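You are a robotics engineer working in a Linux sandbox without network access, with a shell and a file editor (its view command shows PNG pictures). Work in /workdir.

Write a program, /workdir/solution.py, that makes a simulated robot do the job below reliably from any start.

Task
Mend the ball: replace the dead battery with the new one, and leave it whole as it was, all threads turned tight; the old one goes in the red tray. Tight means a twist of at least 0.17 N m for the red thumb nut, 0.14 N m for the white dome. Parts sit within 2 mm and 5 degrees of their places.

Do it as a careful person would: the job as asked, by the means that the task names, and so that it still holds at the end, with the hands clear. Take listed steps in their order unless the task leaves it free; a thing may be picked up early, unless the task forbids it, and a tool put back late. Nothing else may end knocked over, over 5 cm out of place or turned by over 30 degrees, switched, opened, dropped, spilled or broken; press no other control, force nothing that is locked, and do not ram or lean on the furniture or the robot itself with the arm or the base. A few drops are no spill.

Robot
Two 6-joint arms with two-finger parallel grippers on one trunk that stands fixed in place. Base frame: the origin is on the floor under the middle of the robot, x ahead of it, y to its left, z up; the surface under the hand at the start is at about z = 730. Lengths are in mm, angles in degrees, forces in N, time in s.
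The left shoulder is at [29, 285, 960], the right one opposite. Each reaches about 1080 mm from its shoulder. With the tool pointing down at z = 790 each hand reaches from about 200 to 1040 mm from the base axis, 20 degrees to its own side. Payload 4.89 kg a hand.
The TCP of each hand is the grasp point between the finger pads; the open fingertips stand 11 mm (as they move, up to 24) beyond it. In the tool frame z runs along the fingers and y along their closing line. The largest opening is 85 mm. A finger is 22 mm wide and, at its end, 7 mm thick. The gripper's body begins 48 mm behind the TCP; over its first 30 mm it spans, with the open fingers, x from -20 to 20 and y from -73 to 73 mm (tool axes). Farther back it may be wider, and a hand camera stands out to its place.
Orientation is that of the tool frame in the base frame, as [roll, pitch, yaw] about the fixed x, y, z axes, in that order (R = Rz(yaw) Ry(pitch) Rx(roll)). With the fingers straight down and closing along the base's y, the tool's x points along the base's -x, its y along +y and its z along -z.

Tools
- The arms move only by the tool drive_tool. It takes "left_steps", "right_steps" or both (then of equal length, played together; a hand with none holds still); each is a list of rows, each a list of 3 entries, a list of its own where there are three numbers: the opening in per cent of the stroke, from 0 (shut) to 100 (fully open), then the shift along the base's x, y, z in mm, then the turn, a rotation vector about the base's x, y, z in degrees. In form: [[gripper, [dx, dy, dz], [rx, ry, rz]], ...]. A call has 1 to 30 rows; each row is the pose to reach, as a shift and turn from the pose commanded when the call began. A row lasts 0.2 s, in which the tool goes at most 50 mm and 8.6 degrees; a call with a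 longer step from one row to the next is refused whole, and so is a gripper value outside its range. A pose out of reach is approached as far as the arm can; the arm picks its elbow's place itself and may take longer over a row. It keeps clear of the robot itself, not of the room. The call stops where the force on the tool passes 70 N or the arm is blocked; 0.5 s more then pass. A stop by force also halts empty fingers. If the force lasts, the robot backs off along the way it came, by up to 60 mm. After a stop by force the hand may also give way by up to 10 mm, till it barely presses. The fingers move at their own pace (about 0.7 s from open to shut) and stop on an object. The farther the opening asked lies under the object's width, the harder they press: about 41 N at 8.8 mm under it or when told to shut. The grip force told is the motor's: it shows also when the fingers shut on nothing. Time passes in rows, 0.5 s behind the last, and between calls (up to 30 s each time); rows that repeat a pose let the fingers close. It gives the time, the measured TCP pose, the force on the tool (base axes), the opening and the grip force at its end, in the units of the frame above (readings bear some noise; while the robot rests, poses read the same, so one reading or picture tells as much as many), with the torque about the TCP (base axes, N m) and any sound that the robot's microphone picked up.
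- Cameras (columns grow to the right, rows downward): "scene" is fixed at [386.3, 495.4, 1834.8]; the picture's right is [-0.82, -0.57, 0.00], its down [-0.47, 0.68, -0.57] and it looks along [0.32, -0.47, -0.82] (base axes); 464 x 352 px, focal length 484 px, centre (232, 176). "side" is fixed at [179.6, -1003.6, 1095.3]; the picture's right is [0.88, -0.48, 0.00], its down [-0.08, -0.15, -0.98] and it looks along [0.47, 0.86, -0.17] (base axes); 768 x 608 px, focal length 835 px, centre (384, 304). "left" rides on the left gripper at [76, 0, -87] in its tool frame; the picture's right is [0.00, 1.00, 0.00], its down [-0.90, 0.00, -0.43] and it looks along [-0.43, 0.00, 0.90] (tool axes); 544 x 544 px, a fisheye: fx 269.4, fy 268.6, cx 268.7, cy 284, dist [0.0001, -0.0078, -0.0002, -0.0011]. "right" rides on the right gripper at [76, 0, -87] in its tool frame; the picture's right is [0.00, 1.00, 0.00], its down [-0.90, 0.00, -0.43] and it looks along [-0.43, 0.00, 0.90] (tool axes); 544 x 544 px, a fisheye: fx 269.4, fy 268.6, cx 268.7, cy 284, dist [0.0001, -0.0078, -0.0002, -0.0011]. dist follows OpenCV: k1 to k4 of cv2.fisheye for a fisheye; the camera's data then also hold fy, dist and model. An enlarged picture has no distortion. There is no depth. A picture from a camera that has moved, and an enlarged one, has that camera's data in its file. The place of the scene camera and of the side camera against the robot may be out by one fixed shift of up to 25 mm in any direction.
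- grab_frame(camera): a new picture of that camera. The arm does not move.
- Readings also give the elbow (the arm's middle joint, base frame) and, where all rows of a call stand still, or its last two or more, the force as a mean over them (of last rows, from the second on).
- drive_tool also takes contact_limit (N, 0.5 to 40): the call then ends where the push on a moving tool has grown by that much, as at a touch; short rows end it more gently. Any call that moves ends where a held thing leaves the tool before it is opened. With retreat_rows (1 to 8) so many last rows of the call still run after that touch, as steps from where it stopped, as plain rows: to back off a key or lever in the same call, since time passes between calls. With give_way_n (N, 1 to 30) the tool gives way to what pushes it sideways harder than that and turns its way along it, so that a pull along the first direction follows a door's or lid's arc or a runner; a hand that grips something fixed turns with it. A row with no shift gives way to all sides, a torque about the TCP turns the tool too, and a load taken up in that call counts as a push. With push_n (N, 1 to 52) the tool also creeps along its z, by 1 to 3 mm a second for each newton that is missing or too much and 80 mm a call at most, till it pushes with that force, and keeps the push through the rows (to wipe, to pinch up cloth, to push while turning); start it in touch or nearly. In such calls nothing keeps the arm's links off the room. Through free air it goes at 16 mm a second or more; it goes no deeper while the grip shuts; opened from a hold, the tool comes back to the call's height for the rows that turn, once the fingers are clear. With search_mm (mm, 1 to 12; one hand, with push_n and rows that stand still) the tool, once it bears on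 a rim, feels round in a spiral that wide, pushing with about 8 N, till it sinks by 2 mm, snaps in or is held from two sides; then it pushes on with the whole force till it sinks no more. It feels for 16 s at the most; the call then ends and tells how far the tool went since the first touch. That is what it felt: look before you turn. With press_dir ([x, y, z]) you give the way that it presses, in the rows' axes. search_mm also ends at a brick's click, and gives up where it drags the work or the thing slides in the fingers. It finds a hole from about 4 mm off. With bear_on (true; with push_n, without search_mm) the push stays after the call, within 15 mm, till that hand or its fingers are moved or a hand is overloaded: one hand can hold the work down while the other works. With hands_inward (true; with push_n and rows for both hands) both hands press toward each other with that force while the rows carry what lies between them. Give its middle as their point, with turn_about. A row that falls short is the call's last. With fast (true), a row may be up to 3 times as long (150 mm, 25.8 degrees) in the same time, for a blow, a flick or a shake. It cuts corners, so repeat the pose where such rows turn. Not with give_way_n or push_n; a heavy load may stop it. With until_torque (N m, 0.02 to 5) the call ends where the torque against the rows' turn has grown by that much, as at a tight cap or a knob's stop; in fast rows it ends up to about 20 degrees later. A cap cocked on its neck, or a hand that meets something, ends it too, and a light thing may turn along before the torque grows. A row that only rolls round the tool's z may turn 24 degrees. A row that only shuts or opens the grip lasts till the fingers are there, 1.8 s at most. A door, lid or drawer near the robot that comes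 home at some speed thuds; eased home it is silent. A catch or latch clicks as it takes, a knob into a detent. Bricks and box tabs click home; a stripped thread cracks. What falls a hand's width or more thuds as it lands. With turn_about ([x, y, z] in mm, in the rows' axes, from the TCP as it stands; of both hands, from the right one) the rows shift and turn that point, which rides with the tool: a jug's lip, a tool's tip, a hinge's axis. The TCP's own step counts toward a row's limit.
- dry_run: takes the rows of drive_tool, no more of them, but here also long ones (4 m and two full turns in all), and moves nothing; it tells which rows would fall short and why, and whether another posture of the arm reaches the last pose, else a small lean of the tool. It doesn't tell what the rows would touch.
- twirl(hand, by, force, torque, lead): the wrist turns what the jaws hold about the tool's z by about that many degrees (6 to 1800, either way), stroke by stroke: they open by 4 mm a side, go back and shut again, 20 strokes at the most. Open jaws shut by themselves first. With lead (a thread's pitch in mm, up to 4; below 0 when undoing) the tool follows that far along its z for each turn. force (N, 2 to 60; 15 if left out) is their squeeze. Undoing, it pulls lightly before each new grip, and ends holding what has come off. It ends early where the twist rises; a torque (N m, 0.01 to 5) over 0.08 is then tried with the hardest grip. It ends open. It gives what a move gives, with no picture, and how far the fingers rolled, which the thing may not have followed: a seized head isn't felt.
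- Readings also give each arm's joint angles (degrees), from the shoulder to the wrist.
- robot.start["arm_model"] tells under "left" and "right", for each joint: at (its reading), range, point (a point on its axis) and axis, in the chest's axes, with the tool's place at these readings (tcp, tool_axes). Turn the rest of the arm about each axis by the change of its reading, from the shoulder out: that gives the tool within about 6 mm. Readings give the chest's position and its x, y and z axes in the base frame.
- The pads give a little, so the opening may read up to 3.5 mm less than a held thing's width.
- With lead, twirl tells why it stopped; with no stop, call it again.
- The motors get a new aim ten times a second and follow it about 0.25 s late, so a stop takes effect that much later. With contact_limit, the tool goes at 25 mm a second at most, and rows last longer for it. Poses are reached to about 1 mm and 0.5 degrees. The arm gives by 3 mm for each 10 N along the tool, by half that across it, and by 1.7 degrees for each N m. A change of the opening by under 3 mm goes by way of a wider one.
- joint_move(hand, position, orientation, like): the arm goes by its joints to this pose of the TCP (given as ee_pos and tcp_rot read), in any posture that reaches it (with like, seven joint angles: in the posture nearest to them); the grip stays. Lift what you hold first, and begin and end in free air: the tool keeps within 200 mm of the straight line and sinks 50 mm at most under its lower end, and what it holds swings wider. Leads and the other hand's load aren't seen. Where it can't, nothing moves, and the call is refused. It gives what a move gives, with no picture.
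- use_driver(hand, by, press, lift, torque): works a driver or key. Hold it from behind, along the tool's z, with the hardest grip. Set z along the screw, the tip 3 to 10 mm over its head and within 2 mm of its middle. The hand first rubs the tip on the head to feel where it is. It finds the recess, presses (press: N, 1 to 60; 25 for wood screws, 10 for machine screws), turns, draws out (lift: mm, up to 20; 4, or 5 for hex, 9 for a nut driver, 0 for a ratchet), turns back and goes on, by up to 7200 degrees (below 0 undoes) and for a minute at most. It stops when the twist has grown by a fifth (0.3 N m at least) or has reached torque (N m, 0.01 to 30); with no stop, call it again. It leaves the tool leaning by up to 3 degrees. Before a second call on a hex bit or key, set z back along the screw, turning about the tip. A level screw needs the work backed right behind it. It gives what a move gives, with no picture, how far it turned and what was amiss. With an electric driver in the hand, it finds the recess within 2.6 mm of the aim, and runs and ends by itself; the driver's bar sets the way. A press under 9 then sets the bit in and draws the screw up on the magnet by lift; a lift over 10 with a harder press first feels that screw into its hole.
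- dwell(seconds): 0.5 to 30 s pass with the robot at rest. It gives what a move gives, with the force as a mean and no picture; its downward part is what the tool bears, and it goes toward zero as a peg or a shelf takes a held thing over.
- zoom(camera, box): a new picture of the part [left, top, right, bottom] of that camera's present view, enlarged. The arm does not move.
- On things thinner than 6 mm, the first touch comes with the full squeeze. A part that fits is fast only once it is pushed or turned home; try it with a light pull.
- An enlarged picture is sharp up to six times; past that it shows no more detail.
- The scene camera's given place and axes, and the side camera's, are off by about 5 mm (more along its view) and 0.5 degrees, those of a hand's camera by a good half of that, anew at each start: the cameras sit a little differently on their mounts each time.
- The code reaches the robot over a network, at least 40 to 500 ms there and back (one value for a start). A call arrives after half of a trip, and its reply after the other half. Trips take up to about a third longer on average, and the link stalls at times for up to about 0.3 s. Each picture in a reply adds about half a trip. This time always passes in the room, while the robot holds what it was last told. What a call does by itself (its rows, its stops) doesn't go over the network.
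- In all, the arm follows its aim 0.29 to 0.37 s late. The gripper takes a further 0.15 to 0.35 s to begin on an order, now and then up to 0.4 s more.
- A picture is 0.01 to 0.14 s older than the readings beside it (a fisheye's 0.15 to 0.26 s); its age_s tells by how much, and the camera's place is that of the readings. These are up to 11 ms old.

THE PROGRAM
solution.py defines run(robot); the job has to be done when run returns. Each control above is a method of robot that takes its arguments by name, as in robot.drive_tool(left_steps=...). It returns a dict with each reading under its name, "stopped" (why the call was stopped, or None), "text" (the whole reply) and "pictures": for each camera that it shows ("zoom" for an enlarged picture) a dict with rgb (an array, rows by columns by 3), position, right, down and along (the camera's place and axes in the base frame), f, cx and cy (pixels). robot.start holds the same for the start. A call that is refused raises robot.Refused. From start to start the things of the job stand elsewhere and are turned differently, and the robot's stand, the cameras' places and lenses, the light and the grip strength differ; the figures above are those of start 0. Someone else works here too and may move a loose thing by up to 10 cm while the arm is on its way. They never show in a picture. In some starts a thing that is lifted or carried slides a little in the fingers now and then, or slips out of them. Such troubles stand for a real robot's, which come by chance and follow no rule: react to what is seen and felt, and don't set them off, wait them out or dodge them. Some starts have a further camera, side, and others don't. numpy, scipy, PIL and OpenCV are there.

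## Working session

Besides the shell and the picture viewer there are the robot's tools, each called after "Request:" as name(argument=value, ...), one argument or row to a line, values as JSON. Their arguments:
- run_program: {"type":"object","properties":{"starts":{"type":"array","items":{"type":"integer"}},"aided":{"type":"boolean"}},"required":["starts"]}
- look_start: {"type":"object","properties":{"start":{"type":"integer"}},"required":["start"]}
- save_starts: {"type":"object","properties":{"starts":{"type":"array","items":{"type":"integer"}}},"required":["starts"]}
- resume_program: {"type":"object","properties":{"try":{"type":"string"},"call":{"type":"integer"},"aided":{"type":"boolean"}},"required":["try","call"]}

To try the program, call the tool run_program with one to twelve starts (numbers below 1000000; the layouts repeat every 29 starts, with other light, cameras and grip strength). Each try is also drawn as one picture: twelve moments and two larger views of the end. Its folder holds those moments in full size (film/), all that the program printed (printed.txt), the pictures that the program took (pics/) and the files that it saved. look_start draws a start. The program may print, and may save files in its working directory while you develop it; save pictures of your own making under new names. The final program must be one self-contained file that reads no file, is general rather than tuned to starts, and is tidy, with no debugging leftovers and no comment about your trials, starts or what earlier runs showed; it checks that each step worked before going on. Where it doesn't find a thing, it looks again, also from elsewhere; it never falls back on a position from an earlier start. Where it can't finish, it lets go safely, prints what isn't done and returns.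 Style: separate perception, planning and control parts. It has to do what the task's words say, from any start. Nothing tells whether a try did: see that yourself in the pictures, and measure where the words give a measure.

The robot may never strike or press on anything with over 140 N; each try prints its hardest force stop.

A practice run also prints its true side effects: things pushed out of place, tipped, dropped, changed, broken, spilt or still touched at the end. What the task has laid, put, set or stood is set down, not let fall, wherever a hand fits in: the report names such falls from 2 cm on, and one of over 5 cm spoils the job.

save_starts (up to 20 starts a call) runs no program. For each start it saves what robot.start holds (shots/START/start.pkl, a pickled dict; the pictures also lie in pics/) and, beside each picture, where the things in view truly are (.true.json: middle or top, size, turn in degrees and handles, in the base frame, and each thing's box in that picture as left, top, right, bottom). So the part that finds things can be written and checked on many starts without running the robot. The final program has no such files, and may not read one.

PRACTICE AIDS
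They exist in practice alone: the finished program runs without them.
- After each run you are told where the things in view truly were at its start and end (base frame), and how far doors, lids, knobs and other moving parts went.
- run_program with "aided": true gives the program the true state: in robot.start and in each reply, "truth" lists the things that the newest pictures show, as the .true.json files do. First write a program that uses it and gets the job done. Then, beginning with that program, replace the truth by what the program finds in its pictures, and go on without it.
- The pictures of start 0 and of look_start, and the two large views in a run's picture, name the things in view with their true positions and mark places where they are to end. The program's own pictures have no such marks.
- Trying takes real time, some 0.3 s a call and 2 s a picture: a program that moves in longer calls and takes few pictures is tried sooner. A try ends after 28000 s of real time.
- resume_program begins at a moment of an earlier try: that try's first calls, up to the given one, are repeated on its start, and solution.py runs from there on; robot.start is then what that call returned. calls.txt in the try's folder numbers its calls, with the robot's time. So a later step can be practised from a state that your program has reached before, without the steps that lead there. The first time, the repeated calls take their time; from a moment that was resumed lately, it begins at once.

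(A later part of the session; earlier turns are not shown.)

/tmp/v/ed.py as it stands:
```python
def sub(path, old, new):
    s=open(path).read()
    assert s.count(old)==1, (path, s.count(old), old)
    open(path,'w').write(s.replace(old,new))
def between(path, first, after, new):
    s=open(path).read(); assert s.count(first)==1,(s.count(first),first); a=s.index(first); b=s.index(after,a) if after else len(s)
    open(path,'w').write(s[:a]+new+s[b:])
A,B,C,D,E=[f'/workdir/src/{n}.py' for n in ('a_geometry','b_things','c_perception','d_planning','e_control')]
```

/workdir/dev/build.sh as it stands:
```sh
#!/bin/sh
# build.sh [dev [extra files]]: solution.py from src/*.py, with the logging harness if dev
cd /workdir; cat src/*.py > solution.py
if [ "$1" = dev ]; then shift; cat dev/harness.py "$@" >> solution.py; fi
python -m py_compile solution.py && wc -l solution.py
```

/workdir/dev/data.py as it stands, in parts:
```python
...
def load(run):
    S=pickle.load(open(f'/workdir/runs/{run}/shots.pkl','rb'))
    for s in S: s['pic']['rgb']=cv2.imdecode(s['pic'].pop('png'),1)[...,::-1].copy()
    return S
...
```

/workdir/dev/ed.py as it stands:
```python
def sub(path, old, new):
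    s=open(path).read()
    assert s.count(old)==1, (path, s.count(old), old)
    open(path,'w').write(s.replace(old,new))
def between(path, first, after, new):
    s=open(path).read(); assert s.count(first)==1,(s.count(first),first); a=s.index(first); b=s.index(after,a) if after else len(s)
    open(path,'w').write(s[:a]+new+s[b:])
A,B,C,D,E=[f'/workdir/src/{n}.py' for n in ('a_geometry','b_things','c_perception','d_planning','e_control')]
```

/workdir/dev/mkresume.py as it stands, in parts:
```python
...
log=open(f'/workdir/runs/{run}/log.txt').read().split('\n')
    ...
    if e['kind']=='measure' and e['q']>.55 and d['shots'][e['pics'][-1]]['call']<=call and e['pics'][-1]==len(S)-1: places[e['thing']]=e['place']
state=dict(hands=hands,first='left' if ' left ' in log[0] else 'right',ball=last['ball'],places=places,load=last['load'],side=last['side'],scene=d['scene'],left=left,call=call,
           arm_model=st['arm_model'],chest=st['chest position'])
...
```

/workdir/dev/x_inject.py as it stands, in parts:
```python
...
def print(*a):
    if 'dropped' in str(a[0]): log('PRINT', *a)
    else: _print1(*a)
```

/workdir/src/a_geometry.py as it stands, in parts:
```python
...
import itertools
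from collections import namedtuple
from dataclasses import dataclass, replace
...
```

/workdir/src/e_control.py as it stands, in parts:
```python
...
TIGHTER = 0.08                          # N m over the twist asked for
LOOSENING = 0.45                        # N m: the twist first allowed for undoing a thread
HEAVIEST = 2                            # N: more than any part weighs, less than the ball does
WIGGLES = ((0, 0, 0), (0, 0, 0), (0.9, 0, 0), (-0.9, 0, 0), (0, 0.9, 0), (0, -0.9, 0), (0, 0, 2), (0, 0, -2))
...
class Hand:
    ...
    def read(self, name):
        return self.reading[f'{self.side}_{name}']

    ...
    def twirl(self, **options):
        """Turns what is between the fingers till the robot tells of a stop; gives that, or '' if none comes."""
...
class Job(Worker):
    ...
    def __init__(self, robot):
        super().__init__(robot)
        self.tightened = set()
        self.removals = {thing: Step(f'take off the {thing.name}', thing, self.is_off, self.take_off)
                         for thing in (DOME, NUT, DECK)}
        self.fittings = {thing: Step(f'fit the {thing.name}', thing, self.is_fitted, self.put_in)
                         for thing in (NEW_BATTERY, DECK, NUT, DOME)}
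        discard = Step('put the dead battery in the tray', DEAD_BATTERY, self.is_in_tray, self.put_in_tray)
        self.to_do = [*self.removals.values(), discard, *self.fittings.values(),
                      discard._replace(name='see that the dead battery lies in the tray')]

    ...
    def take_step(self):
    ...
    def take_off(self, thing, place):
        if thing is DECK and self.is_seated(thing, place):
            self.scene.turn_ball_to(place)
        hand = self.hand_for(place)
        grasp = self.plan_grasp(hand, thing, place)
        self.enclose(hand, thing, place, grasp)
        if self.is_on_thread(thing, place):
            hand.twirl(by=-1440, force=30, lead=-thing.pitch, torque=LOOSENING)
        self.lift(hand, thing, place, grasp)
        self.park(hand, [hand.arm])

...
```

```bash
cd /workdir && python - <<'E'
exec(open('/workdir/dev/ed.py').read())
sub(E,"""LOOSENING = 0.45                        # N m: the twist first allowed for undoing a thread
""","""LOOSENING = (0.45, 0.6, 0.8)            # N m: the most twist for undoing a thread, attempt by attempt
""")
sub(E,"""        self.tightened = set()
""","""        self.tightened, self.loosened = set(), Counter()
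""")
sub(E,"""            hand.twirl(by=-1440, force=30, lead=-thing.pitch, torque=LOOSENING)
""","""            torque = LOOSENING[min(self.loosened[thing], len(LOOSENING) - 1)]
            self.loosened[thing] += 1
            hand.twirl(by=-1440, force=30, lead=-thing.pitch, torque=torque)
""")
sub(A,"from collections import namedtuple","from collections import Counter, namedtuple")
E
grep -n "INJECT\|PRINT\|MOVED\|grasp odd" runs/025_start105/log.txt | cut -c1-200 | head -40; echo; grep -n "INJECT\|PRINT\|MOVED\|grasp odd" runs/025_start109/log.txt | cut -c1-200 | head; echo; grep -n "INJECT\|PRINT\|MOVED\|grasp odd" runs/025_start106/log.txt | cut -c1-200 | head -30; echo; grep -n "INJECT\|PRINT\|MOVED\|grasp odd" runs/025_start111/log.txt | cut -c1-200 | head -30
```

```text
18:[61 192s] INJECT white dome at [  0.2   0.4 167.2]
19:[62 194s]   MOVED white dome [772.0, 39.0, 877.0] 61.0 -> [771.0, 40.0, 839.0] 58.0 0
21:[70 214s] PRINT Trying again: dropped white dome.
62:[166 677s] INJECT dead battery at [-26.2  -8.6 144. ]
63:[167 680s]   MOVED dead battery [744.0, 42.0, 859.0] -89.0 -> [743.0, 36.0, 809.0] -88.0 9
64:[167 680s] PRINT Trying again: dropped dead battery.
67:[173 694s]   grasp odd 25 width 63 [742.8  40.1 830.3  -9.3   0.4   1.3] in ball frame [  2.9 -28.1  79.4]
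92:[235 858s] INJECT new battery at [-28.   -0.5 107.3]
93:[236 860s]   MOVED new battery [742.0, 38.0, 864.0] -89.0 -> [739.0, 39.0, 806.0] -89.0 131
95:[236 860s] PRINT Trying again: dropped new battery.
100:[247 888s]   grasp odd 40 width 63 [747.9  39.4 822.7  -0.5  20.3   0.7] in ball frame [  0.3 -32.1  76.1]
130:[318 1075s] INJECT deck at [  0.   0. 138.]
131:[319 1077s]   MOVED electronics deck [782.0, 74.0, 868.0] -89.0 -> [840.0, 100.0, 764.0] -63.0 50
132:[319 1077s] PRINT Trying again: dropped deck.
136:[330 1104s]   grasp odd 36 width 18 [847.3 103.6 784.8  -0.1   8.1  26.9] in ball frame [-58.7  70.1  33.3]
138:[333 1113s] PRINT Trying again: the deck isn't where it was.
141:[339 1130s]   grasp odd 36 width 18 [848.3 103.7 785.3   0.4   9.3  26.9] in ball frame [-58.7  70.5  34. ]
143:[342 1141s] PRINT Trying again: the deck isn't where it was.
146:[348 1158s]   grasp odd 36 width 18 [848.2 103.5 785.6   0.4   9.2  26.8] in ball frame [-58.5  70.5  34.3]
148:[351 1169s] PRINT Trying again: the deck isn't where it was.
151:[357 1187s]   grasp odd 36 width 18 [848.4 103.4 785.2   0.4   9.2  26.9] in ball frame [-58.5  70.7  33.9]
153:[360 1197s] PRINT Trying again: the deck isn't where it was.
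156:[366 1215s]   grasp odd 36 width 18 [848.1 103.5 785.4   0.4   9.1  26.8] in ball frame [-58.6  70.5  34. ]
158:[369 1225s] PRINT Trying again: the deck isn't where it was.
161:[375 1243s]   grasp odd 36 width 18 [848.3 103.4 785.3   0.4   9.   26.8] in ball frame [-58.5  70.7  34. ]
163:[378 1254s] PRINT Trying again: the deck isn't where it was.
166:[384 1271s]   grasp odd 36 width 18 [848.2 103.4 785.1   0.5   9.2  26.9] in ball frame [-58.5  70.5  33.8]
168:[387 1282s] PRINT Trying again: the deck isn't where it was.
171:[393 1300s]   grasp odd 36 width 18 [848.2 103.4 785.2   0.3   9.   26.9] in ball frame [-58.4  70.6  33.8]
173:[396 1310s] PRINT Trying again: the deck isn't where it was.
176:[402 1328s]   grasp odd 36 width 18 [848.3 103.3 785.1   0.5   9.1  26.8] in ball frame [-58.4  70.6  33.7]
178:[405 1338s] PRINT Trying again: the deck isn't where it was.
181:[411 1356s]   grasp odd 36 width 18 [848.4 103.6 785.7   0.5   9.4  26.9] in ball frame [-58.7  70.6  34.4]
183:[414 1367s] PRINT Trying again: the deck isn't where it was.
186:[420 1384s]   grasp odd 36 width 18 [848.4 103.6 785.5   0.5   9.4  26.9] in ball frame [-58.6  70.6  34.2]
188:[423 1395s] PRINT Trying again: the deck isn't where it was.
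191:[429 1413s]   grasp odd 36 width 18 [848.3 103.6 785.5   0.5   9.3  26.8] in ball frame [-58.7  70.5  34.2]
193:[432 1424s] PRINT Trying again: the deck isn't where it was.
196:[438 1442s]   grasp odd 36 width 18 [848.3 103.5 785.2   0.3   9.1  26.8] in ball frame [-58.5  70.6  33.8]
198:[441 1452s] PRINT Trying again: the deck isn't where it was.

16:[61 185s] INJECT white dome at [  3.   46.3 167. ]
17:[62 187s]   MOVED white dome [773.0, 53.0, 899.0] 55.0 -> [775.0, 90.0, 824.0] 26.0 52
19:[70 206s] PRINT Trying again: dropped white dome.
25:[110 312s] PRINT Stopped: the white dome is nowhere to be seen.
26:[113 324s] PRINT Not done: take off the white dome, take off the red thumb nut, take off the deck, put the dead battery in the tray, fit the new battery, fit the deck, fit the red thumb nut, fit th

29:[91 426s] INJECT red thumb nut at [-12.3 -12.  136. ]
30:[92 428s]   MOVED red thumb nut [769.0, 38.0, 868.0] 57.0 -> [751.0, 14.0, 828.0] -135.0 178
31:[92 428s] PRINT Trying again: dropped red thumb nut.
50:[145 552s]   MOVED white dome [705.0, 240.0, 767.0] -74.0 -> [687.0, 307.0, 767.0] -73.0 0
78:[213 721s] INJECT deck at [  1.   11.5 138. ]
79:[214 723s]   MOVED electronics deck [774.0, 86.0, 869.0] -89.0 -> [752.0, 213.0, 738.0] 87.0 180
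80:[214 723s] PRINT Trying again: dropped deck.
84:[224 745s]   grasp odd 42 width 18 [764.4 212.3 776.2   0.2  20.4  -3.1] in ball frame [-172.9  -15.3   22.9]
87:[232 767s] PRINT Trying again: the fingers missed the deck.
90:[238 780s]   grasp odd 31 width 18 [756.5 212.8 777.3   0.2   0.1  -3.3] in ball frame [-173.   -15.4   22.9]
93:[246 800s] PRINT Trying again: the fingers missed the deck.
98:[259 833s] PRINT Trying again: the fingers missed the deck.
101:[264 846s]   grasp odd 42 width 18 [752.7 212.9 776.2   0.3 -19.9  -3.3] in ball frame [-172.9  -15.6   22.8]
104:[272 867s] PRINT Trying again: the fingers missed the deck.
107:[278 880s]   grasp odd 27 width 18 [746.4 213.4 773.2   0.4   0.1  -3.2] in ball frame [-173.   -15.6   22.7]
110:[286 900s] PRINT Trying again: the fingers missed the deck.
113:[291 912s]   grasp odd 30 width 18 [747.  213.2 776.3   0.2 -19.9  -3.2] in ball frame [-172.8  -15.3   22.9]
116:[299 934s] PRINT Trying again: the fingers missed the deck.
119:[305 948s]   grasp odd 38 width 18 [754.1 213.  776.    0.3  20.2  -3.1] in ball frame [-173.   -15.5   22.6]
122:[313 968s] PRINT Trying again: the fingers missed the deck.
125:[319 981s]   grasp odd 42 width 18 [740.7 213.6 776.3   0.2 -20.   -3.2] in ball frame [-172.9  -15.5   22.9]
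128:[327 1002s] PRINT Trying again: the fingers missed the deck.
131:[333 1016s]   grasp odd 42 width 18 [764.2 212.4 775.9   0.4  20.   -3. ] in ball frame [-173.   -15.4   22.4]
134:[341 1037s] PRINT Trying again: the fingers missed the deck.
137:[347 1051s]   grasp odd 31 width 18 [756.6 212.8 777.2   0.2   0.1  -3.2] in ball frame [-173.   -15.3   22.8]
140:[355 1070s] PRINT Trying again: the fingers missed the deck.
145:[368 1102s] PRINT Trying again: the fingers missed the deck.
148:[373 1115s]   grasp odd 42 width 18 [752.8 213.1 776.2   0.3 -19.9  -3.3] in ball frame [-173.1  -15.4   22.8]
151:[381 1137s] PRINT Trying again: the fingers missed the deck.
154:[387 1150s]   grasp odd 27 width 18 [746.4 213.2 773.2   0.2   0.1  -3.1] in ball frame [-172.8  -15.5   22.8]

17:[61 172s] INJECT white dome at [-11.9  45.4 167. ]
18:[62 174s]   MOVED new battery [787.0, 184.0, 744.0] -126.0 -> [814.0, 248.0, 744.0] -122.0 0
19:[62 174s]   MOVED white dome [769.0, 50.0, 899.0] 55.0 -> [764.0, 263.0, 766.0] -27.0 130
21:[70 191s] PRINT Trying again: dropped white dome.
27:[101 271s] PRINT Stopped: the white dome is nowhere to be seen.
28:[103 278s] PRINT Not done: take off the white dome, take off the red thumb nut, take off the deck, put the dead battery in the tray, fit the new battery, fit the deck, fit the red thumb nut, fit th
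```

```bash
cd /workdir && cat > /tmp/v/x_go.py <<'E'

def experiment(job):
    for h in job.hands: h.load = None; h.opening = h.width
    job.take_step()
E
python dev/mkresume.py 025_start109 62 9 /tmp/v/x_go.py
```

```text
1634 solution.py
resume 025_start109 call 62 last picture at call 60 glance load white dome ['white dome', 'red tray', 'new battery']
```

Request:
resume_program(
  try="025_start109",
  call=62,
  aided=true,
)

```text
start 109: the program ran to its end; ended at 396 s after 69 calls; force stops 0; side effects: none; picture: runs/030_start109/film.png
truly, at the start (base frame, mm): new battery middle [702.0, 164.0, 744.0], turned 38.0 degrees; white dome middle [771.0, 40.0, 836.0], turned -90.0 degrees; ball scrap top [771.0, -140.0, 734.0], turned -90.0 degrees; plug-in relay middle [668.0, -368.0, 752.0], turned 0.0 degrees; grey terminal plug middle [612.0, -368.0, 748.0], turned -90.0 degrees; green plug middle [736.0, 413.0, 736.0], turned 90.0 degrees; yellow plug middle [646.0, 409.0, 736.0], turned 90.0 degrees; radio controller middle [723.0, -395.0, 747.0], turned -90.0 degrees; grey plug middle [691.0, 424.0, 736.0], turned -90.0 degrees; ball robot middle [771.0, 40.0, 790.0], turned -90.0 degrees; red tray middle [771.0, -140.0, 744.0], turned -90.0 degrees; blue blade fuse middle [560.0, -368.0, 749.0], turned 0.0 degrees; red blade fuse middle [668.0, -422.0, 749.0], turned 0.0 degrees; kitting plate middle [641.0, -395.0, 738.0], turned -90.0 degrees; blue plug middle [601.0, 419.0, 736.0], turned 90.0 degrees; round buzzer middle [614.0, -422.0, 749.0], turned -90.0 degrees
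truly, at the end (base frame, mm): new battery middle [702.0, 164.0, 744.0], turned 38.0 degrees; electronics deck middle [771.0, 40.0, 828.0], turned -89.0 degrees; red thumb nut middle [771.0, 40.0, 842.0], turned -89.0 degrees; white dome middle [639.0, -104.0, 767.0], turned 8.0 degrees; dead battery middle [743.0, 40.0, 805.0], turned -89.0 degrees; ball scrap top [771.0, -140.0, 734.0], turned -90.0 degrees; green terminal plug middle [558.0, -422.0, 748.0], turned -90.0 degrees; blue blade fuse middle [560.0, -368.0, 749.0], turned 0.0 degrees; round buzzer middle [614.0, -422.0, 749.0], turned -90.0 degrees; grey terminal plug middle [612.0, -368.0, 748.0], turned -90.0 degrees; blue plug middle [601.0, 419.0, 736.0], turned 90.0 degrees; red blade fuse middle [668.0, -422.0, 749.0], turned 0.0 degrees; plug-in relay middle [668.0, -368.0, 752.0], turned 0.0 degrees; yellow plug middle [646.0, 409.0, 736.0], turned 90.0 degrees; kitting plate middle [641.0, -395.0, 738.0], turned -90.0 degrees; grey plug middle [691.0, 424.0, 736.0], turned -90.0 degrees
Trying again: the white dome is caught.
Trying again: the white dome is caught.
Not done: take off the red thumb nut, take off the deck, put the dead battery in the tray, fit the new battery, fit the deck, fit the red thumb nut, fit the white dome, see that the dead battery lies in the tray.
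```

```bash
cd /workdir && cut -c1-220 runs/030_start109/log.txt | head -50; python dev/mkresume.py 025_start105 319 4 /tmp/v/x_go.py
```

```text
[62 187s] ball [771.   40.2 729.7] right resumed
[69 209s]     measure white dome [0, 1] q 0.26 rough off [ 1.6  7.2 35.3] [769.6  33.  823.8] err [ -5.4 -57.   -0.2] yaw 0.0 tilt 54.7/52
[78 235s]     measure white dome [5, 6] q 0.82 rough off [ 39.5   6.4 -57.9] [775.9  89.6 824.6] err [-0.1 -0.4  0.6] yaw 0.0 tilt 52.2/52
[78 235s] take_off white dome
[78 235s]   grasp odd 28 width 32 [773.6 124.6 852.6 -54.9 -17.4  31.2] in ball frame [ 4.8 49.5 94.9]
[84 261s]   weight 5.5
[88 269s] PRINT Trying again: the white dome is caught.
[94 284s]     measure white dome [7, 8] q 0.67 rough off [-0.2  1.3  0.3] [775.6  89.1 824.7] err [-0.4 -0.9 -0.3] yaw 0.0 tilt 51.8/52
[94 284s] take_off white dome
[94 284s]   grasp odd 28 width 32 [773.8 122.5 854.5 -44.1  -6.4  41. ] in ball frame [ 4.5 48.9 95. ]
[100 307s]   weight 4.5
[104 315s] PRINT Trying again: the white dome is caught.
[109 328s]     measure white dome [9, 10] q 0.59 rough off [-0.4  0.7  1.2] [776.   88.6 824.2] err [-0.  -0.4  0.2] yaw 0.0 tilt 51.7/51
[109 328s] take_off white dome
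[109 328s]   grasp odd 28 width 32 [775.7 120.8 855.4 -30.9   3.3  53.1] in ball frame [ 4.9 48.4 94.5]
[115 350s]   weight -0.0
[117 353s]   weight 1.4
[121 367s]     gauge white dome [12] q 0.89 shift [ 0.3  0.1 -0.4] [ 638.  -104.5  780.5] err [-1.  -0.5 -0.5] yaw 0.0 tilt 1.5/1 
[123 372s]   lowered 0.3 [ 638.3 -103.9  767. ] err [-0.7  0.1  0. ] yaw 0.0 tilt 0.1/0 F [-0.2, 0.0, 0.0] stance [ 633.1 -105.   812.    -0.1  -38.1   12.6]
[129 387s]     measure white dome [13, 14] q 0.99 rough off [-0.5 -0.3  0.2] [ 638.8 -103.7  766.8] err [-0.2  0.3 -0.2] yaw 0.0 tilt 0.0/0
[131 396s] PRINT Not done: take off the red thumb nut, take off the deck, put the dead battery in the tray, fit the new battery, fit the deck, fit the red thumb nut, fit the white dome, see that the dead battery lies in 
[131 396s] cpu 35 pictures 15
1634 solution.py
resume 025_start105 call 319 last picture at call 313 confirm deck load None ['red tray', 'white dome', 'deck', 'red thumb nut', 'dead battery', 'new battery']
```

Request:
resume_program(
  try="025_start105",
  call=319,
  aided=true,
)

```text
start 105: the program ran to its end; ended at 1422 s after 117 calls; force stops 0; side effects: none; picture: runs/031_start105/film.png
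truly, at the start (base frame, mm): new battery middle [778.0, 161.0, 744.0], turned -87.0 degrees; white dome middle [771.0, 40.0, 836.0], turned -90.0 degrees; ball scrap top [771.0, -140.0, 734.0], turned -90.0 degrees; blue plug middle [601.0, 419.0, 736.0], turned 90.0 degrees; yellow plug middle [646.0, 409.0, 736.0], turned 90.0 degrees; grey plug middle [691.0, 424.0, 736.0], turned -90.0 degrees; blue blade fuse middle [560.0, -368.0, 749.0], turned 0.0 degrees; grey terminal plug middle [612.0, -368.0, 748.0], turned -90.0 degrees; plug-in relay middle [668.0, -368.0, 752.0], turned 0.0 degrees; green plug middle [736.0, 413.0, 736.0], turned 90.0 degrees; round buzzer middle [614.0, -422.0, 749.0], turned -90.0 degrees; green terminal plug middle [558.0, -422.0, 748.0], turned -90.0 degrees; red blade fuse middle [668.0, -422.0, 749.0], turned 0.0 degrees; kitting plate middle [641.0, -395.0, 738.0], turned -90.0 degrees; radio controller middle [723.0, -395.0, 747.0], turned -90.0 degrees; ball robot middle [771.0, 40.0, 790.0], turned -90.0 degrees
truly, at the end (base frame, mm): new battery middle [743.0, 40.0, 805.0], turned -89.0 degrees; electronics deck middle [771.0, 40.0, 828.0], turned -89.0 degrees; red thumb nut middle [662.0, -68.0, 736.0], turned -101.0 degrees; white dome middle [705.0, 271.0, 767.0], turned 104.0 degrees; dead battery middle [770.0, -140.0, 748.0], turned -90.0 degrees; ball scrap top [771.0, -140.0, 734.0], turned -90.0 degrees; green terminal plug middle [558.0, -422.0, 748.0], turned -90.0 degrees; blue blade fuse middle [560.0, -368.0, 749.0], turned 0.0 degrees; round buzzer middle [614.0, -422.0, 749.0], turned -90.0 degrees; grey terminal plug middle [612.0, -368.0, 748.0], turned -90.0 degrees; blue plug middle [601.0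, 419.0, 736.0], turned 90.0 degrees; red blade fuse middle [668.0, -422.0, 749.0], turned 0.0 degrees; plug-in relay middle [668.0, -368.0, 752.0], turned 0.0 degrees; yellow plug middle [646.0, 409.0, 736.0], turned 90.0 degrees; kitting plate middle [641.0, -395.0, 738.0], turned -90.0 degrees; grey plug middle [691.0, 424.0, 736.0], turned -90.0 degrees
Stopped: the deck is nowhere to be seen.
Not done: fit the deck, fit the red thumb nut, fit the white dome, see that the dead battery lies in the tray.
```

```bash
cd /workdir && cut -c1-220 runs/031_start105/log.txt | head -60
```

```text
[319 1077s] ball [770.8  40.  729.7] right resumed
[324 1090s]     measure deck [0, 1] q 0.00 rough off [0.  0.  0.1] [849.8 307.3 737.7] yaw -88.8 tilt 0.0
[330 1105s]     measure deck [3, 4] q 0.73 rough off [  1.3 -16.9 -27.2] [839.8  99.7 763. ] err [-0.2 -0.3 -1. ] yaw -0.1 tilt 48.1/50
[330 1105s] insert deck
[330 1105s]   grasp odd 36 width 18 [847.2 103.5 784.8  -0.1   8.1  26.9] in ball frame [-58.5  69.9  33.3]
[336 1123s]   weight 0.1
[338 1128s]   weight -0.2
[338 1128s]   picked left 17.7 [851.2 105.3 813.4  -0.2   8.1  26.9]
[342 1138s]     gauge deck [6] q 0.76 shift [-1.1  1.   0.9] [849.  308.8 752.6] err [ 0.   0.8 -0.4] yaw 0.1 tilt 0.7/1 
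[344 1144s]   lowered 0.8 [849.9 308.2 738.5] err [-0.1  0.2  0.5] yaw -0.4 tilt 0.1/0 F [-0.1, -1.2, 1.0] stance [842.4 312.7 758.5  -0.  -39.1 -33.2]
[350 1158s]     measure deck [7, 8] q 0.96 rough off [-0.3  0.6  0.7] [850.1 307.6 737.8] err [ 0.1 -0.4 -0.2] yaw -0.3 tilt 0.0/0
[350 1158s] insert deck
[353 1166s]     confirm deck [9] q 0.93 shift [0.3 0.3 0.3] [850.4 307.9 738.1] err [ 0.4 -0.1  0.1] yaw -0.4 tilt 0.0/0 
[355 1170s]     confirm deck [10] q 0.89 shift [0.5 0.1 0.3] [850.6 307.7 738.1] err [ 0.6 -0.3  0.1] yaw -0.3 tilt 0.0/0 
[358 1178s]   weight -0.0
[360 1182s]   weight 0.5
[360 1182s]   picked left 17.9 [850.2 307.5 787.5  -0.1   0.1 -33.2]
[363 1193s]     gauge deck [11] q 0.93 shift [-0.2  0.1 -0.5] [771.3  39.1 863.8] err [ 0.3  0.1 -0.2] yaw -0.1 tilt 0.8/0 
[365 1202s]   lowered 0.2 [770.8  40.1 827.9] err [-0.2  0.1 -0.1] yaw -0.2 tilt 0.1/1 F [0.2, 0.2, 0.8] stance [770.7  39.9 849.1  -0.   -0.8   1.1]
[375 1233s]     measure deck [12, 13] q 0.46 rough off [-5.1  0.7  0.7] [775.9  39.4 827.2] err [ 4.9 -0.6 -0.8] yaw -0.4 tilt 0.3/0
[380 1245s]     measure deck [15, 16] q 0.45 rough off [-7.9 -0.4  1.2] [775.3  42.1 826.5] err [ 4.3  2.1 -1.5] yaw -0.2 tilt 0.2/0
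[386 1262s]     measure deck [18, 19] q 0.44 rough off [-1.3  0.   1.1] [773.6  44.1 826.6] err [ 2.6  4.1 -1.4] yaw -0.4 tilt 0.2/0
[392 1278s]     measure deck [21, 22] q 0.46 rough off [-3.4  5.1  1.8] [774.2  44.1 825.5] err [ 3.2  4.1 -2.5] yaw -0.3 tilt 0.5/0
[398 1295s]     measure deck [24, 25] q 0.47 rough off [ 5.6 -1.3  1.1] [765.5  40.8 826.6] err [-5.5  0.8 -1.4] yaw -0.2 tilt 0.3/0
[404 1313s]     measure deck [27, 28] q 0.46 rough off [1.4 6.8 0.1] [772.8  35.3 827.6] err [ 1.8 -4.7 -0.4] yaw -0.0 tilt 0.0/0
[410 1330s]     measure deck [30, 31] q 0.43 rough off [ 1.6 -0.8  0.7] [766.   38.4 827. ] err [-5.  -1.6 -1. ] yaw 0.2 tilt 0.3/0
[417 1354s]     measure deck [33, 34] q 0.48 rough off [-5.8  1.9  1.6] [769.7  34.5 826.1] err [-1.3 -5.5 -1.9] yaw -0.2 tilt 0.4/0
[427 1389s]     measure deck [36, 37] q 0.51 rough off [2.7 3.5 1.9] [766.7  43.7 825.8] err [-4.3  3.7 -2.2] yaw -0.3 tilt 0.8/0
[433 1407s]     measure deck [39, 40] q 0.47 rough off [-1.  -1.2 -0.2] [775.4  39.5 827.9] err [ 4.4 -0.5 -0.1] yaw 0.2 tilt 0.2/0
[433 1407s] PRINT Stopped: the deck is nowhere to be seen.
[436 1422s] PRINT Not done: fit the deck, fit the red thumb nut, fit the white dome, see that the dead battery lies in the tray.
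[436 1422s] cpu 23 pictures 41
```

```bash
cd /workdir && head -14 runs/025_start105/log.txt | cut -c1-200; python - <<'E'
import pickle,numpy as np
np.set_printoptions(precision=2,suppress=True,linewidth=160)
for run in ('025_start105','031_start105'):
    d=pickle.load(open(f'/workdir/runs/{run}/dump.pkl','rb'))
    print(run)
    for side in ('left','right'):
        prev=None
        for i,s in enumerate(d['shots']):
            if s['side']==side:
                m=s['mount'][:3,3]
                if prev is None or np.abs(m-prev).max()>1e-6: print(' ',side,'pic',i,'call',s['call'],s['tag'],'mount',m)
                prev=m
        print(' ',side,'pictures',sum(s['side']==side for s in d['shots']),'last',[(s['call'],s['tag']) for s in d['shots'] if s['side']==side][-1:])
    if run.startswith('031'): print([(i,s['side']) for i,s in enumerate(d['shots'])][:16])
E
```

```text
[1 2s]   SHORT [2.8 3.2 0.5 0.  0.1 0.1] [ 620.  170. 1080.    0.  -30.    0.]
[7 10s]   SHORT [0.7 2.7 1.3 0.  0.  0.2] [ 509.9  420.1 1020.     0.     0.     0. ]
[8 14s] ball [765.2  38.  730. ] left [array([-3.9,  1.3]), array([ 0.1, -1.6])]
[20 38s]     knob [4, 6, 7, 8, 9] q 0.95 shift [5.6 2.  1. ] [770.8  40.  837. ] err [-0.2 -0.   1. ] yaw 0.0 tilt 0.0/0 [ 0.7 -0.4  1.3  0.   0.  -0.2]
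[23 49s]     knob [4, 6, 7, 8, 9] q 0.95 shift [-0. -0.  0.] [770.8  40.  835.7] err [-0.2 -0.  -0.3] yaw 0.0 tilt 0.0/0 [ 0.7 -1.   2.5  0.   0.  -0.2]
[26 63s]   SHORT [2.6 0.4 0.5 0.2 0.1 0.3] [770.8  40.  915.7   0.    0.  138.8]
[37 81s]     knob [11, 13, 14, 15, 16] q 0.97 shift [ 0.1 -0.  -0. ] [771.   40.  835.7] err [-0.  -0.  -0.3] yaw 0.0 tilt 0.0/0 [-2.9 -2.7 -2.5  0.  -0.2 -0.1]
[37 81s] ball [770.8  40.  729.7]
[43 104s]     measure red tray [18, 19] q 0.62 rough off [-1.3  0.1  0.9] [ 770.8 -139.9  743.1] err [-0.2  0.1 -0.9] yaw 179.9 tilt 0.0/0
[47 116s]     measure new battery [20, 21] q 0.87 rough off [0.4 0.2 0.1] [777.9 161.1 743.9] err [-0.1  0.1 -0.1] yaw -0.3 tilt 0.0/0
[51 127s]     measure white dome [22, 23] q 0.79 rough off [-0.1  0.   0.5] [770.9  40.  835.3] err [-0.1 -0.  -0.7] yaw 0.0 tilt 0.2/0
[51 127s] take_off white dome
[54 133s]     confirm white dome [24] q 0.79 shift [-0.   0.3  0.5] [770.9  40.3 835.8] err [-0.1  0.3 -0.2] yaw 0.0 tilt 0.3/0 
[56 137s]     confirm white dome [25] q 0.75 shift [-0.   0.1  0.5] [770.9  40.1 835.7] err [-0.1  0.1 -0.3] yaw 0.0 tilt 0.3/0 
025_start105
  left pic 0 call 2 survey mount [ 76.3  -1.4 -87.7]
  left pic 18 call 41 inspect red tray mount [ 76.12  -0.68 -85.04]
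  left pictures 150 last [(465, 'inspect deck')]
  right pic 2 call 5 survey mount [ 76.4   0.2 -86.4]
  right pictures 9 last [(37, 'glance')]
031_start105
  left pic 0 call 322 inspect deck mount [ 76.12  -0.68 -85.04]
  left pictures 13 last [(421, 'glance')]
  right pic 12 call 373 inspect deck mount [ 76.4   0.2 -86.4]
  right pictures 28 last [(433, 'inspect deck')]
[(0, 'left'), (1, 'left'), (2, 'left'), (3, 'left'), (4, 'left'), (5, 'left'), (6, 'left'), (7, 'left'), (8, 'left'), (9, 'left'), (10, 'left'), (11, 'left'), (12, 'right'), (13, 'right'), (14, 'right'), (15, 'right')]
```

```bash
cd /workdir && python - <<'E'
exec(open('/workdir/dev/ed.py').read())
sub('/workdir/dev/mkresume.py',"first='left' if ' left ' in log[0] else 'right'","first='left' if ' left ' in [l for l in log if '] ball [' in l][0] else 'right'")
E
cat > /tmp/v/x_go.py <<'E'

def experiment(job):
    for h in job.hands: h.load = None; h.opening = h.width
    while job.to_do: job.take_step()
E
python dev/mkresume.py 025_start105 319 4 /tmp/v/x_go.py
```

```text
1634 solution.py
resume 025_start105 call 319 last picture at call 313 confirm deck load None ['red tray', 'white dome', 'deck', 'red thumb nut', 'dead battery', 'new battery']
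```

Request:
resume_program(
  try="025_start105",
  call=319,
  aided=true,
)

```text
start 105: the program ran to its end; ended at 1666 s after 154 calls; force stops 0; side effects: none; picture: runs/032_start105/film.png
truly, at the start (base frame, mm): new battery middle [778.0, 161.0, 744.0], turned -87.0 degrees; white dome middle [771.0, 40.0, 836.0], turned -90.0 degrees; ball scrap top [771.0, -140.0, 734.0], turned -90.0 degrees; blue plug middle [601.0, 419.0, 736.0], turned 90.0 degrees; yellow plug middle [646.0, 409.0, 736.0], turned 90.0 degrees; grey plug middle [691.0, 424.0, 736.0], turned -90.0 degrees; blue blade fuse middle [560.0, -368.0, 749.0], turned 0.0 degrees; grey terminal plug middle [612.0, -368.0, 748.0], turned -90.0 degrees; plug-in relay middle [668.0, -368.0, 752.0], turned 0.0 degrees; green plug middle [736.0, 413.0, 736.0], turned 90.0 degrees; round buzzer middle [614.0, -422.0, 749.0], turned -90.0 degrees; green terminal plug middle [558.0, -422.0, 748.0], turned -90.0 degrees; red blade fuse middle [668.0, -422.0, 749.0], turned 0.0 degrees; kitting plate middle [641.0, -395.0, 738.0], turned -90.0 degrees; radio controller middle [723.0, -395.0, 747.0], turned -90.0 degrees; ball robot middle [771.0, 40.0, 790.0], turned -90.0 degrees
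truly, at the end (base frame, mm): new battery middle [743.0, 39.0, 805.0], turned -88.0 degrees; electronics deck middle [771.0, 40.0, 828.0], turned -88.0 degrees; red thumb nut middle [771.0, 40.0, 842.0], turned -146.0 degrees; white dome middle [771.0, 40.0, 836.0], turned 86.0 degrees; dead battery middle [770.0, -140.0, 748.0], turned -90.0 degrees; ball scrap top [771.0, -140.0, 734.0], turned -90.0 degrees; green terminal plug middle [558.0, -422.0, 748.0], turned -90.0 degrees; blue blade fuse middle [560.0, -368.0, 749.0], turned 0.0 degrees; round buzzer middle [614.0, -422.0, 749.0], turned -90.0 degrees; grey terminal plug middle [612.0, -368.0, 748.0], turned -90.0 degrees; blue plug middle [601.0, 419.0, 736.0], turned 90.0 degrees; red blade fuse middle [668.0, -422.0, 749.0], turned 0.0 degrees; plug-in relay middle [668.0, -368.0, 752.0], turned 0.0 degrees; kitting plate middle [641.0, -395.0, 738.0], turned -90.0 degrees; yellow plug middle [646.0, 409.0, 736.0], turned 90.0 degrees; grey plug middle [691.0, 424.0, 736.0], turned -90.0 degrees
Trying again: the red thumb nut isn't where it was.
The ball is mended.
```

```bash
cd /workdir && cut -c1-200 runs/032_start105/log.txt | head -70
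```

```text
[319 1077s] ball [770.8  40.  729.7] left resumed
[324 1091s]     measure deck [0, 1] q 0.00 rough off [0.  0.  0.1] [849.8 307.3 737.7] err [  9.8 207.3 -26.3] yaw -25.8 tilt 0.0/50
[330 1105s]     measure deck [3, 4] q 0.75 rough off [  0.7 -16.5 -27.1] [839.9  99.6 762.9] err [-0.1 -0.4 -1.1] yaw -0.1 tilt 48.0/50
[330 1105s] insert deck
[330 1105s]   grasp odd 36 width 18 [847.2 103.4 784.7  -0.2   8.   26.9] in ball frame [-58.5  70.   33.2]
[336 1124s]   weight 0.6
[338 1129s]   weight 0.1
[338 1129s]   picked left 18.2 [850.9 105.3 813.1  -0.3   8.   27. ]
[342 1138s]     gauge deck [6] q 0.75 shift [-1.3  1.2  0.9] [849.2 309.5 753.2] err [0.2 0.5 0.2] yaw 0.1 tilt 0.9/1 
[344 1145s]   lowered 0.4 [850.2 308.2 738.1] err [0.2 0.2 0.1] yaw -0.3 tilt 0.2/0 F [-0.2, 1.0, 1.1] stance [842.6 312.5 758.1  -0.1 -39.  -33.2]
[350 1159s]     measure deck [7, 8] q 0.96 rough off [-0.1  0.5  0.3] [850.3 307.7 737.8] err [ 0.3 -0.3 -0.2] yaw -0.1 tilt 0.0/0
[350 1159s] insert deck
[353 1167s]     confirm deck [9] q 0.93 shift [0.4 0.4 0.3] [850.7 308.  738. ] err [0.7 0.  0. ] yaw -0.2 tilt 0.0/0 
[355 1171s]     confirm deck [10] q 0.88 shift [0.5 0.1 0.3] [850.8 307.7 738. ] err [ 0.8 -0.3  0. ] yaw -0.1 tilt 0.0/0 
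[358 1178s]   weight 1.1
[360 1183s]   weight -0.1
[360 1183s]   picked left 17.7 [850.3 307.6 787.5   0.    0.1 -33. ]
[363 1194s]     gauge deck [11] q 0.93 shift [ 0.3  0.1 -0.4] [771.3  39.4 863.1] err [0.3 0.4 0.1] yaw -0.5 tilt 0.7/0 
[365 1203s]   lowered 0.3 [770.7  39.8 828. ] err [ 0.7 -0.2 -0. ] yaw -0.0 tilt 0.1/1 F [0.5, 0.4, 0.4] stance [770.3  39.9 849.   -0.1  -0.7   1.1]
[371 1218s]     measure deck [12, 13] q 0.76 rough off [0.2 0.5 0.4] [770.5  39.4 827.6] err [-0.5 -0.6 -0.4] yaw -0.0 tilt 0.4/0
[375 1230s]     measure red thumb nut [14, 15] q 0.95 rough off [-0.2 -0.  -0.1] [662.5 -68.4 735.3] err [ 0.5 -0.4 -0.7] yaw 0.0 tilt 0.0/0
[375 1230s] insert red thumb nut
[377 1237s]   MOVED red thumb nut [662.0, -68.0, 736.0] -101.0 -> [624.0, -4.0, 736.0] -104.0 0
[378 1237s]     confirm red thumb nut [16] q 0.03 shift [-4.   2.8 -0. ] [658.4 -65.5 735.3] err [ 34.4 -61.5  -0.7] yaw 0.0 tilt 0.0/0 
[380 1241s] PRINT Trying again: the red thumb nut isn't where it was.
[385 1253s]     measure red thumb nut [17, 18] q 0.00 rough off [ 0.   0.  -0.4] [662.5 -68.4 735.7] err [ 38.5 -64.4  -0.3] yaw 0.0 tilt 0.0/0
[390 1264s]     measure red thumb nut [20, 21] q 1.00 rough off [0.3 0.  4.1] [624.2  -3.9 735.4] err [ 0.2  0.1 -0.6] yaw 0.0 tilt 0.0/0
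[390 1264s] insert red thumb nut
[393 1272s]     confirm red thumb nut [22] q 1.00 shift [0.7 0.2 0.2] [624.9  -3.6 735.6] err [ 0.9  0.4 -0.4] yaw 0.0 tilt 0.0/0 
[395 1276s]     confirm red thumb nut [23] q 1.00 shift [ 0.6 -0.   0.1] [624.8  -3.9 735.5] err [ 0.8  0.1 -0.5] yaw 0.0 tilt 0.0/0 
[398 1282s]   weight -0.3
[400 1286s]   weight 0.2
[400 1286s]   picked left 24.1 [624.3  -3.9 769.4  -0.1  -0.  -30.2]
[402 1293s]     gauge red thumb nut [24] q 0.93 shift [0.1 0.4 0.2] [769.8  39.9 868.2] err [ 0.8 -0.1  0.2] yaw 0.0 tilt 0.2/0 
[404 1300s]   lowered -0.0 [770.5  40.7 847.7] err [ 0.5 -0.3 -0.3] yaw 0.0 tilt 0.3/0 F [0.6, -1.0, 0.4] stance [770.7  39.6 867.6   0.   -0.  -44.3]
[406 1304s]   SHORT [2.8 1.  1.6 0.  0.2 0. ] [770.4  39.8 898.6   0.   -0.1 -44.3]
[410 1312s]     measure red thumb nut [25, 26] q 0.93 rough off [-0.5  0.5 -0.1] [771.1  40.2 847.8] err [ 0.1  0.2 -0.2] yaw 0.0 tilt 0.4/0
[410 1312s] tighten red thumb nut
[413 1319s]     confirm red thumb nut [27] q 0.89 shift [0.3 0.6 0.2] [771.1  40.6 848. ] err [ 0.1  0.6 -0. ] yaw 0.0 tilt 0.0/0 
[415 1322s]     confirm red thumb nut [28] q 0.89 shift [0.5 0.5 0.1] [771.3  40.5 847.9] err [ 0.3  0.5 -0.1] yaw 0.0 tilt 0.0/0 
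[416 1390s]   twirl 1050.0
[417 1452s]   twirl 900.0
[418 1488s]   STOP twirl the twist at the wrist rose to the torque asked for []
[418 1488s]   twirl 229.0
[424 1503s]     measure red thumb nut [29, 30] q 0.93 rough off [-0.2 -0.3 -0.5] [771.   40.3 842.2] err [0.  0.3 0.2] yaw 0.0 tilt 0.4/0
[428 1514s]     measure white dome [31, 32] q 0.98 rough off [ 0. -0.  0.] [705.4 271.1 766. ] err [ 0.4  0.1 -1. ] yaw 0.0 tilt 0.0/0
[428 1514s] insert white dome
[431 1520s]     confirm white dome [33] q 0.94 shift [-0.   0.3  0.3] [705.3 271.4 766.4] err [ 0.3  0.4 -0.6] yaw 0.0 tilt 0.1/0 
[433 1524s]     confirm white dome [34] q 0.88 shift [0.1 0.2 0.4] [705.4 271.4 766.5] err [ 0.4  0.4 -0.5] yaw 0.0 tilt 0.1/0 
[436 1530s]   weight 1.1
[438 1534s]   weight 0.6
[438 1534s]   picked left 31.3 [705.2 271.  826.6  -0.1   0.2   3.3]
[441 1544s]     gauge white dome [35] q 0.84 shift [0.6 0.1 0.3] [773.   39.3 858.8] err [-0.   0.3 -0.2] yaw 0.0 tilt 0.6/0 
[443 1551s]   lowered 0.0 [770.6  40.2 838.7] err [-0.4  0.2 -0.3] yaw 0.0 tilt 0.0/0 F [-0.5, 0.7, 0.7] stance [769.8  39.9 885.    0.2  -0.6 -13.5]
[449 1565s]     measure white dome [36, 37] q 0.77 rough off [-0.2 -0.1  0.2] [770.8  40.3 838.6] err [-0.2  0.3 -0.4] yaw 0.0 tilt 0.2/0
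[449 1565s] tighten white dome
[452 1571s]     confirm white dome [38] q 0.72 shift [0.1 0.4 0.4] [770.9  40.4 838.9] err [-0.1  0.4 -0.1] yaw 0.0 tilt 0.0/0 
[454 1575s]     confirm white dome [39] q 0.67 shift [-0.   0.5  0.3] [770.8  40.5 838.9] err [-0.2  0.5 -0.1] yaw 0.0 tilt 0.0/0 
[455 1615s]   STOP twirl the twist at the wrist rose to the torque asked for []
[455 1615s]   twirl 359.0
[461 1628s]     measure white dome [40, 41] q 0.78 rough off [-0.1 -0.3  0.2] [770.9  40.3 835.5] err [-0.1  0.3 -0.5] yaw 0.0 tilt 0.2/0
[465 1639s]     measure dead battery [42, 43] q 0.92 rough off [ 0.3 -0.1 -0.7] [ 770.  -140.1  748.4] err [ 0.  -0.1  0.4] yaw 179.9 tilt 0.4/0
[469 1651s]     measure red tray [44, 45] q 0.63 rough off [-0.1  0.1  0.2] [ 770.7 -139.9  743.3] err [-0.3  0.1 -0.7] yaw 179.8 tilt 0.0/0
[473 1666s] PRINT The ball is mended.
[473 1666s] cpu 15 pictures 46
```

```bash
cd /workdir && python - <<'E'
import glob,re,collections,numpy as np
Q=collections.defaultdict(list)
for f in sorted(glob.glob('runs/0[12][0-9]_*/log.txt')):
    if not re.search(r'/0(18|20|22|24|25)_',f): continue
    for l in open(f):
        m=re.search(r'\]\s+(measure|confirm|gauge|knob) ?([a-z ]*?) \[[\d, ]+\] q ([\d.]+).*err \[([^\]]+)\].*tilt ([\d.]+)/(\d+)',l)
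        if m:
            e=np.array(m[4].split(),float)
            if np.abs(e).max()<2.5 and int(m[6])<5: Q[m[1],m[2]].append((float(m[3]),f.split('/')[1]))
for k,v in sorted(Q.items()):
    q=np.array([a for a,_ in v]); print(k,len(q),'min/5%/med',q.min(),np.percentile(q,5).round(2),np.median(q),sorted(v)[:4])
E
```

```text
('confirm', 'dead battery') 83 min/5%/med 0.69 0.76 0.85 [(0.69, '018_start8'), (0.73, '018_start2'), (0.75, '018_start5'), (0.75, '022_start19')]
('confirm', 'deck') 154 min/5%/med 0.68 0.76 0.88 [(0.68, '022_start26'), (0.69, '018_start8'), (0.73, '024_start10'), (0.74, '024_start0')]
('confirm', 'new battery') 80 min/5%/med 0.87 0.91 0.99 [(0.87, '018_start6'), (0.88, '018_start8'), (0.89, '018_start12'), (0.91, '022_start21')]
('confirm', 'red thumb nut') 223 min/5%/med 0.8 0.83 0.94 [(0.8, '022_start17'), (0.8, '024_start11'), (0.81, '018_start15'), (0.82, '018_start12')]
('confirm', 'red tray') 35 min/5%/med 0.77 0.78 0.84 [(0.77, '025_start107'), (0.77, '025_start108'), (0.79, '018_start2'), (0.81, '024_start10')]
('confirm', 'white dome') 250 min/5%/med 0.62 0.65 0.77 [(0.62, '018_start15'), (0.63, '018_start6'), (0.64, '018_start2'), (0.64, '022_start17')]
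('gauge', 'dead battery') 37 min/5%/med 0.7 0.78 0.91 [(0.7, '025_start105'), (0.74, '022_start23'), (0.79, '018_start15'), (0.84, '018_start8')]
('gauge', 'deck') 63 min/5%/med 0.83 0.83 0.91 [(0.83, '022_start17'), (0.83, '022_start24'), (0.83, '025_start105'), (0.83, '025_start110')]
('gauge', 'new battery') 33 min/5%/med 0.98 0.99 1.0 [(0.98, '022_start21'), (0.99, '018_start15'), (0.99, '022_start17'), (0.99, '022_start21')]
('gauge', 'red thumb nut') 62 min/5%/med 0.77 0.85 0.92 [(0.77, '025_start108'), (0.8, '018_start15'), (0.83, '018_start3'), (0.85, '022_start25')]
('gauge', 'white dome') 65 min/5%/med 0.68 0.72 0.87 [(0.68, '018_start8'), (0.71, '022_start21'), (0.72, '018_start2'), (0.72, '018_start6')]
('knob', '') 113 min/5%/med 0.91 0.93 0.94 [(0.91, '018_start8'), (0.92, '018_start2'), (0.92, '024_start0'), (0.92, '024_start10')]
('measure', 'dead battery') 105 min/5%/med 0.77 0.79 0.89 [(0.77, '022_start23'), (0.78, '018_start8'), (0.79, '022_start25'), (0.79, '025_start101')]
('measure', 'deck') 154 min/5%/med 0.74 0.79 0.87 [(0.74, '025_start107'), (0.77, '022_start26'), (0.78, '020_start3'), (0.78, '024_start1')]
('measure', 'new battery') 114 min/5%/med 0.0 0.89 0.95 [(0.0, '025_start101'), (0.86, '024_start0'), (0.87, '025_start105'), (0.87, '025_start105')]
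('measure', 'red thumb nut') 179 min/5%/med 0.83 0.89 0.96 [(0.83, '024_start11'), (0.86, '020_start3'), (0.88, '018_start12'), (0.88, '018_start15')]
('measure', 'red tray') 114 min/5%/med 0.62 0.67 0.76 [(0.62, '025_start105'), (0.62, '025_start105'), (0.63, '022_start17'), (0.64, '018_start3')]
('measure', 'white dome') 200 min/5%/med 0.65 0.71 0.78 [(0.65, '022_start21'), (0.68, '022_start21'), (0.69, '018_start8'), (0.69, '018_start8')]
```

```bash
cd /workdir && dev/build.sh && awk 'length>120{print FILENAME": "FNR": "length": "$0}' src/*.py; python - <<'E'
import ast,re,collections
src=open('/workdir/solution.py').read(); tree=ast.parse(src)
names=collections.Counter()
for n in ast.walk(tree):
    if isinstance(n,ast.Name) and isinstance(n.ctx,ast.Load): names[n.id]+=1
    elif isinstance(n,ast.Attribute) and isinstance(n.ctx,ast.Load): names[n.attr]+=1
defs=[]
for n in ast.walk(tree):
    if isinstance(n,(ast.FunctionDef,ast.ClassDef)): defs.append(n.name)
    elif isinstance(n,ast.Name) and isinstance(n.ctx,ast.Store): defs.append(n.id)
    elif isinstance(n,ast.Attribute) and isinstance(n.ctx,ast.Store): defs.append(n.attr)
    elif isinstance(n,(ast.Import,ast.ImportFrom)): defs+= [a.asname or a.name for a in n.names]
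print('unused:',sorted({d for d in defs if not names[d] and not d.startswith('__') and d!='_'}))
for f in ast.walk(tree):
    if isinstance(f,ast.FunctionDef):
        used={n.id for n in ast.walk(f) if isinstance(n,ast.Name) and isinstance(n.ctx,ast.Load)}
        loc={n.id for n in ast.walk(f) if isinstance(n,ast.Name) and isinstance(n.ctx,ast.Store)}|{a.arg for a in f.args.args}
        u=loc-used-{'self','_'}
        if u: print(f.name,u)
E
grep -n "open(\|import os\|pickle\|truth" solution.py
```

```text
1511 solution.py
src/d_planning.py: 173: 123:         return thing is NUT and self.has_deck_on and self.is_in_ball(place) and place[2, 3] < foot(DECK, self.places[DECK])
src/d_planning.py: 180: 121:         return self.lies_level(thing, place) and not self.at(self.relief(without=thing), apply(place, thing.solid)).any()
unused: []
```

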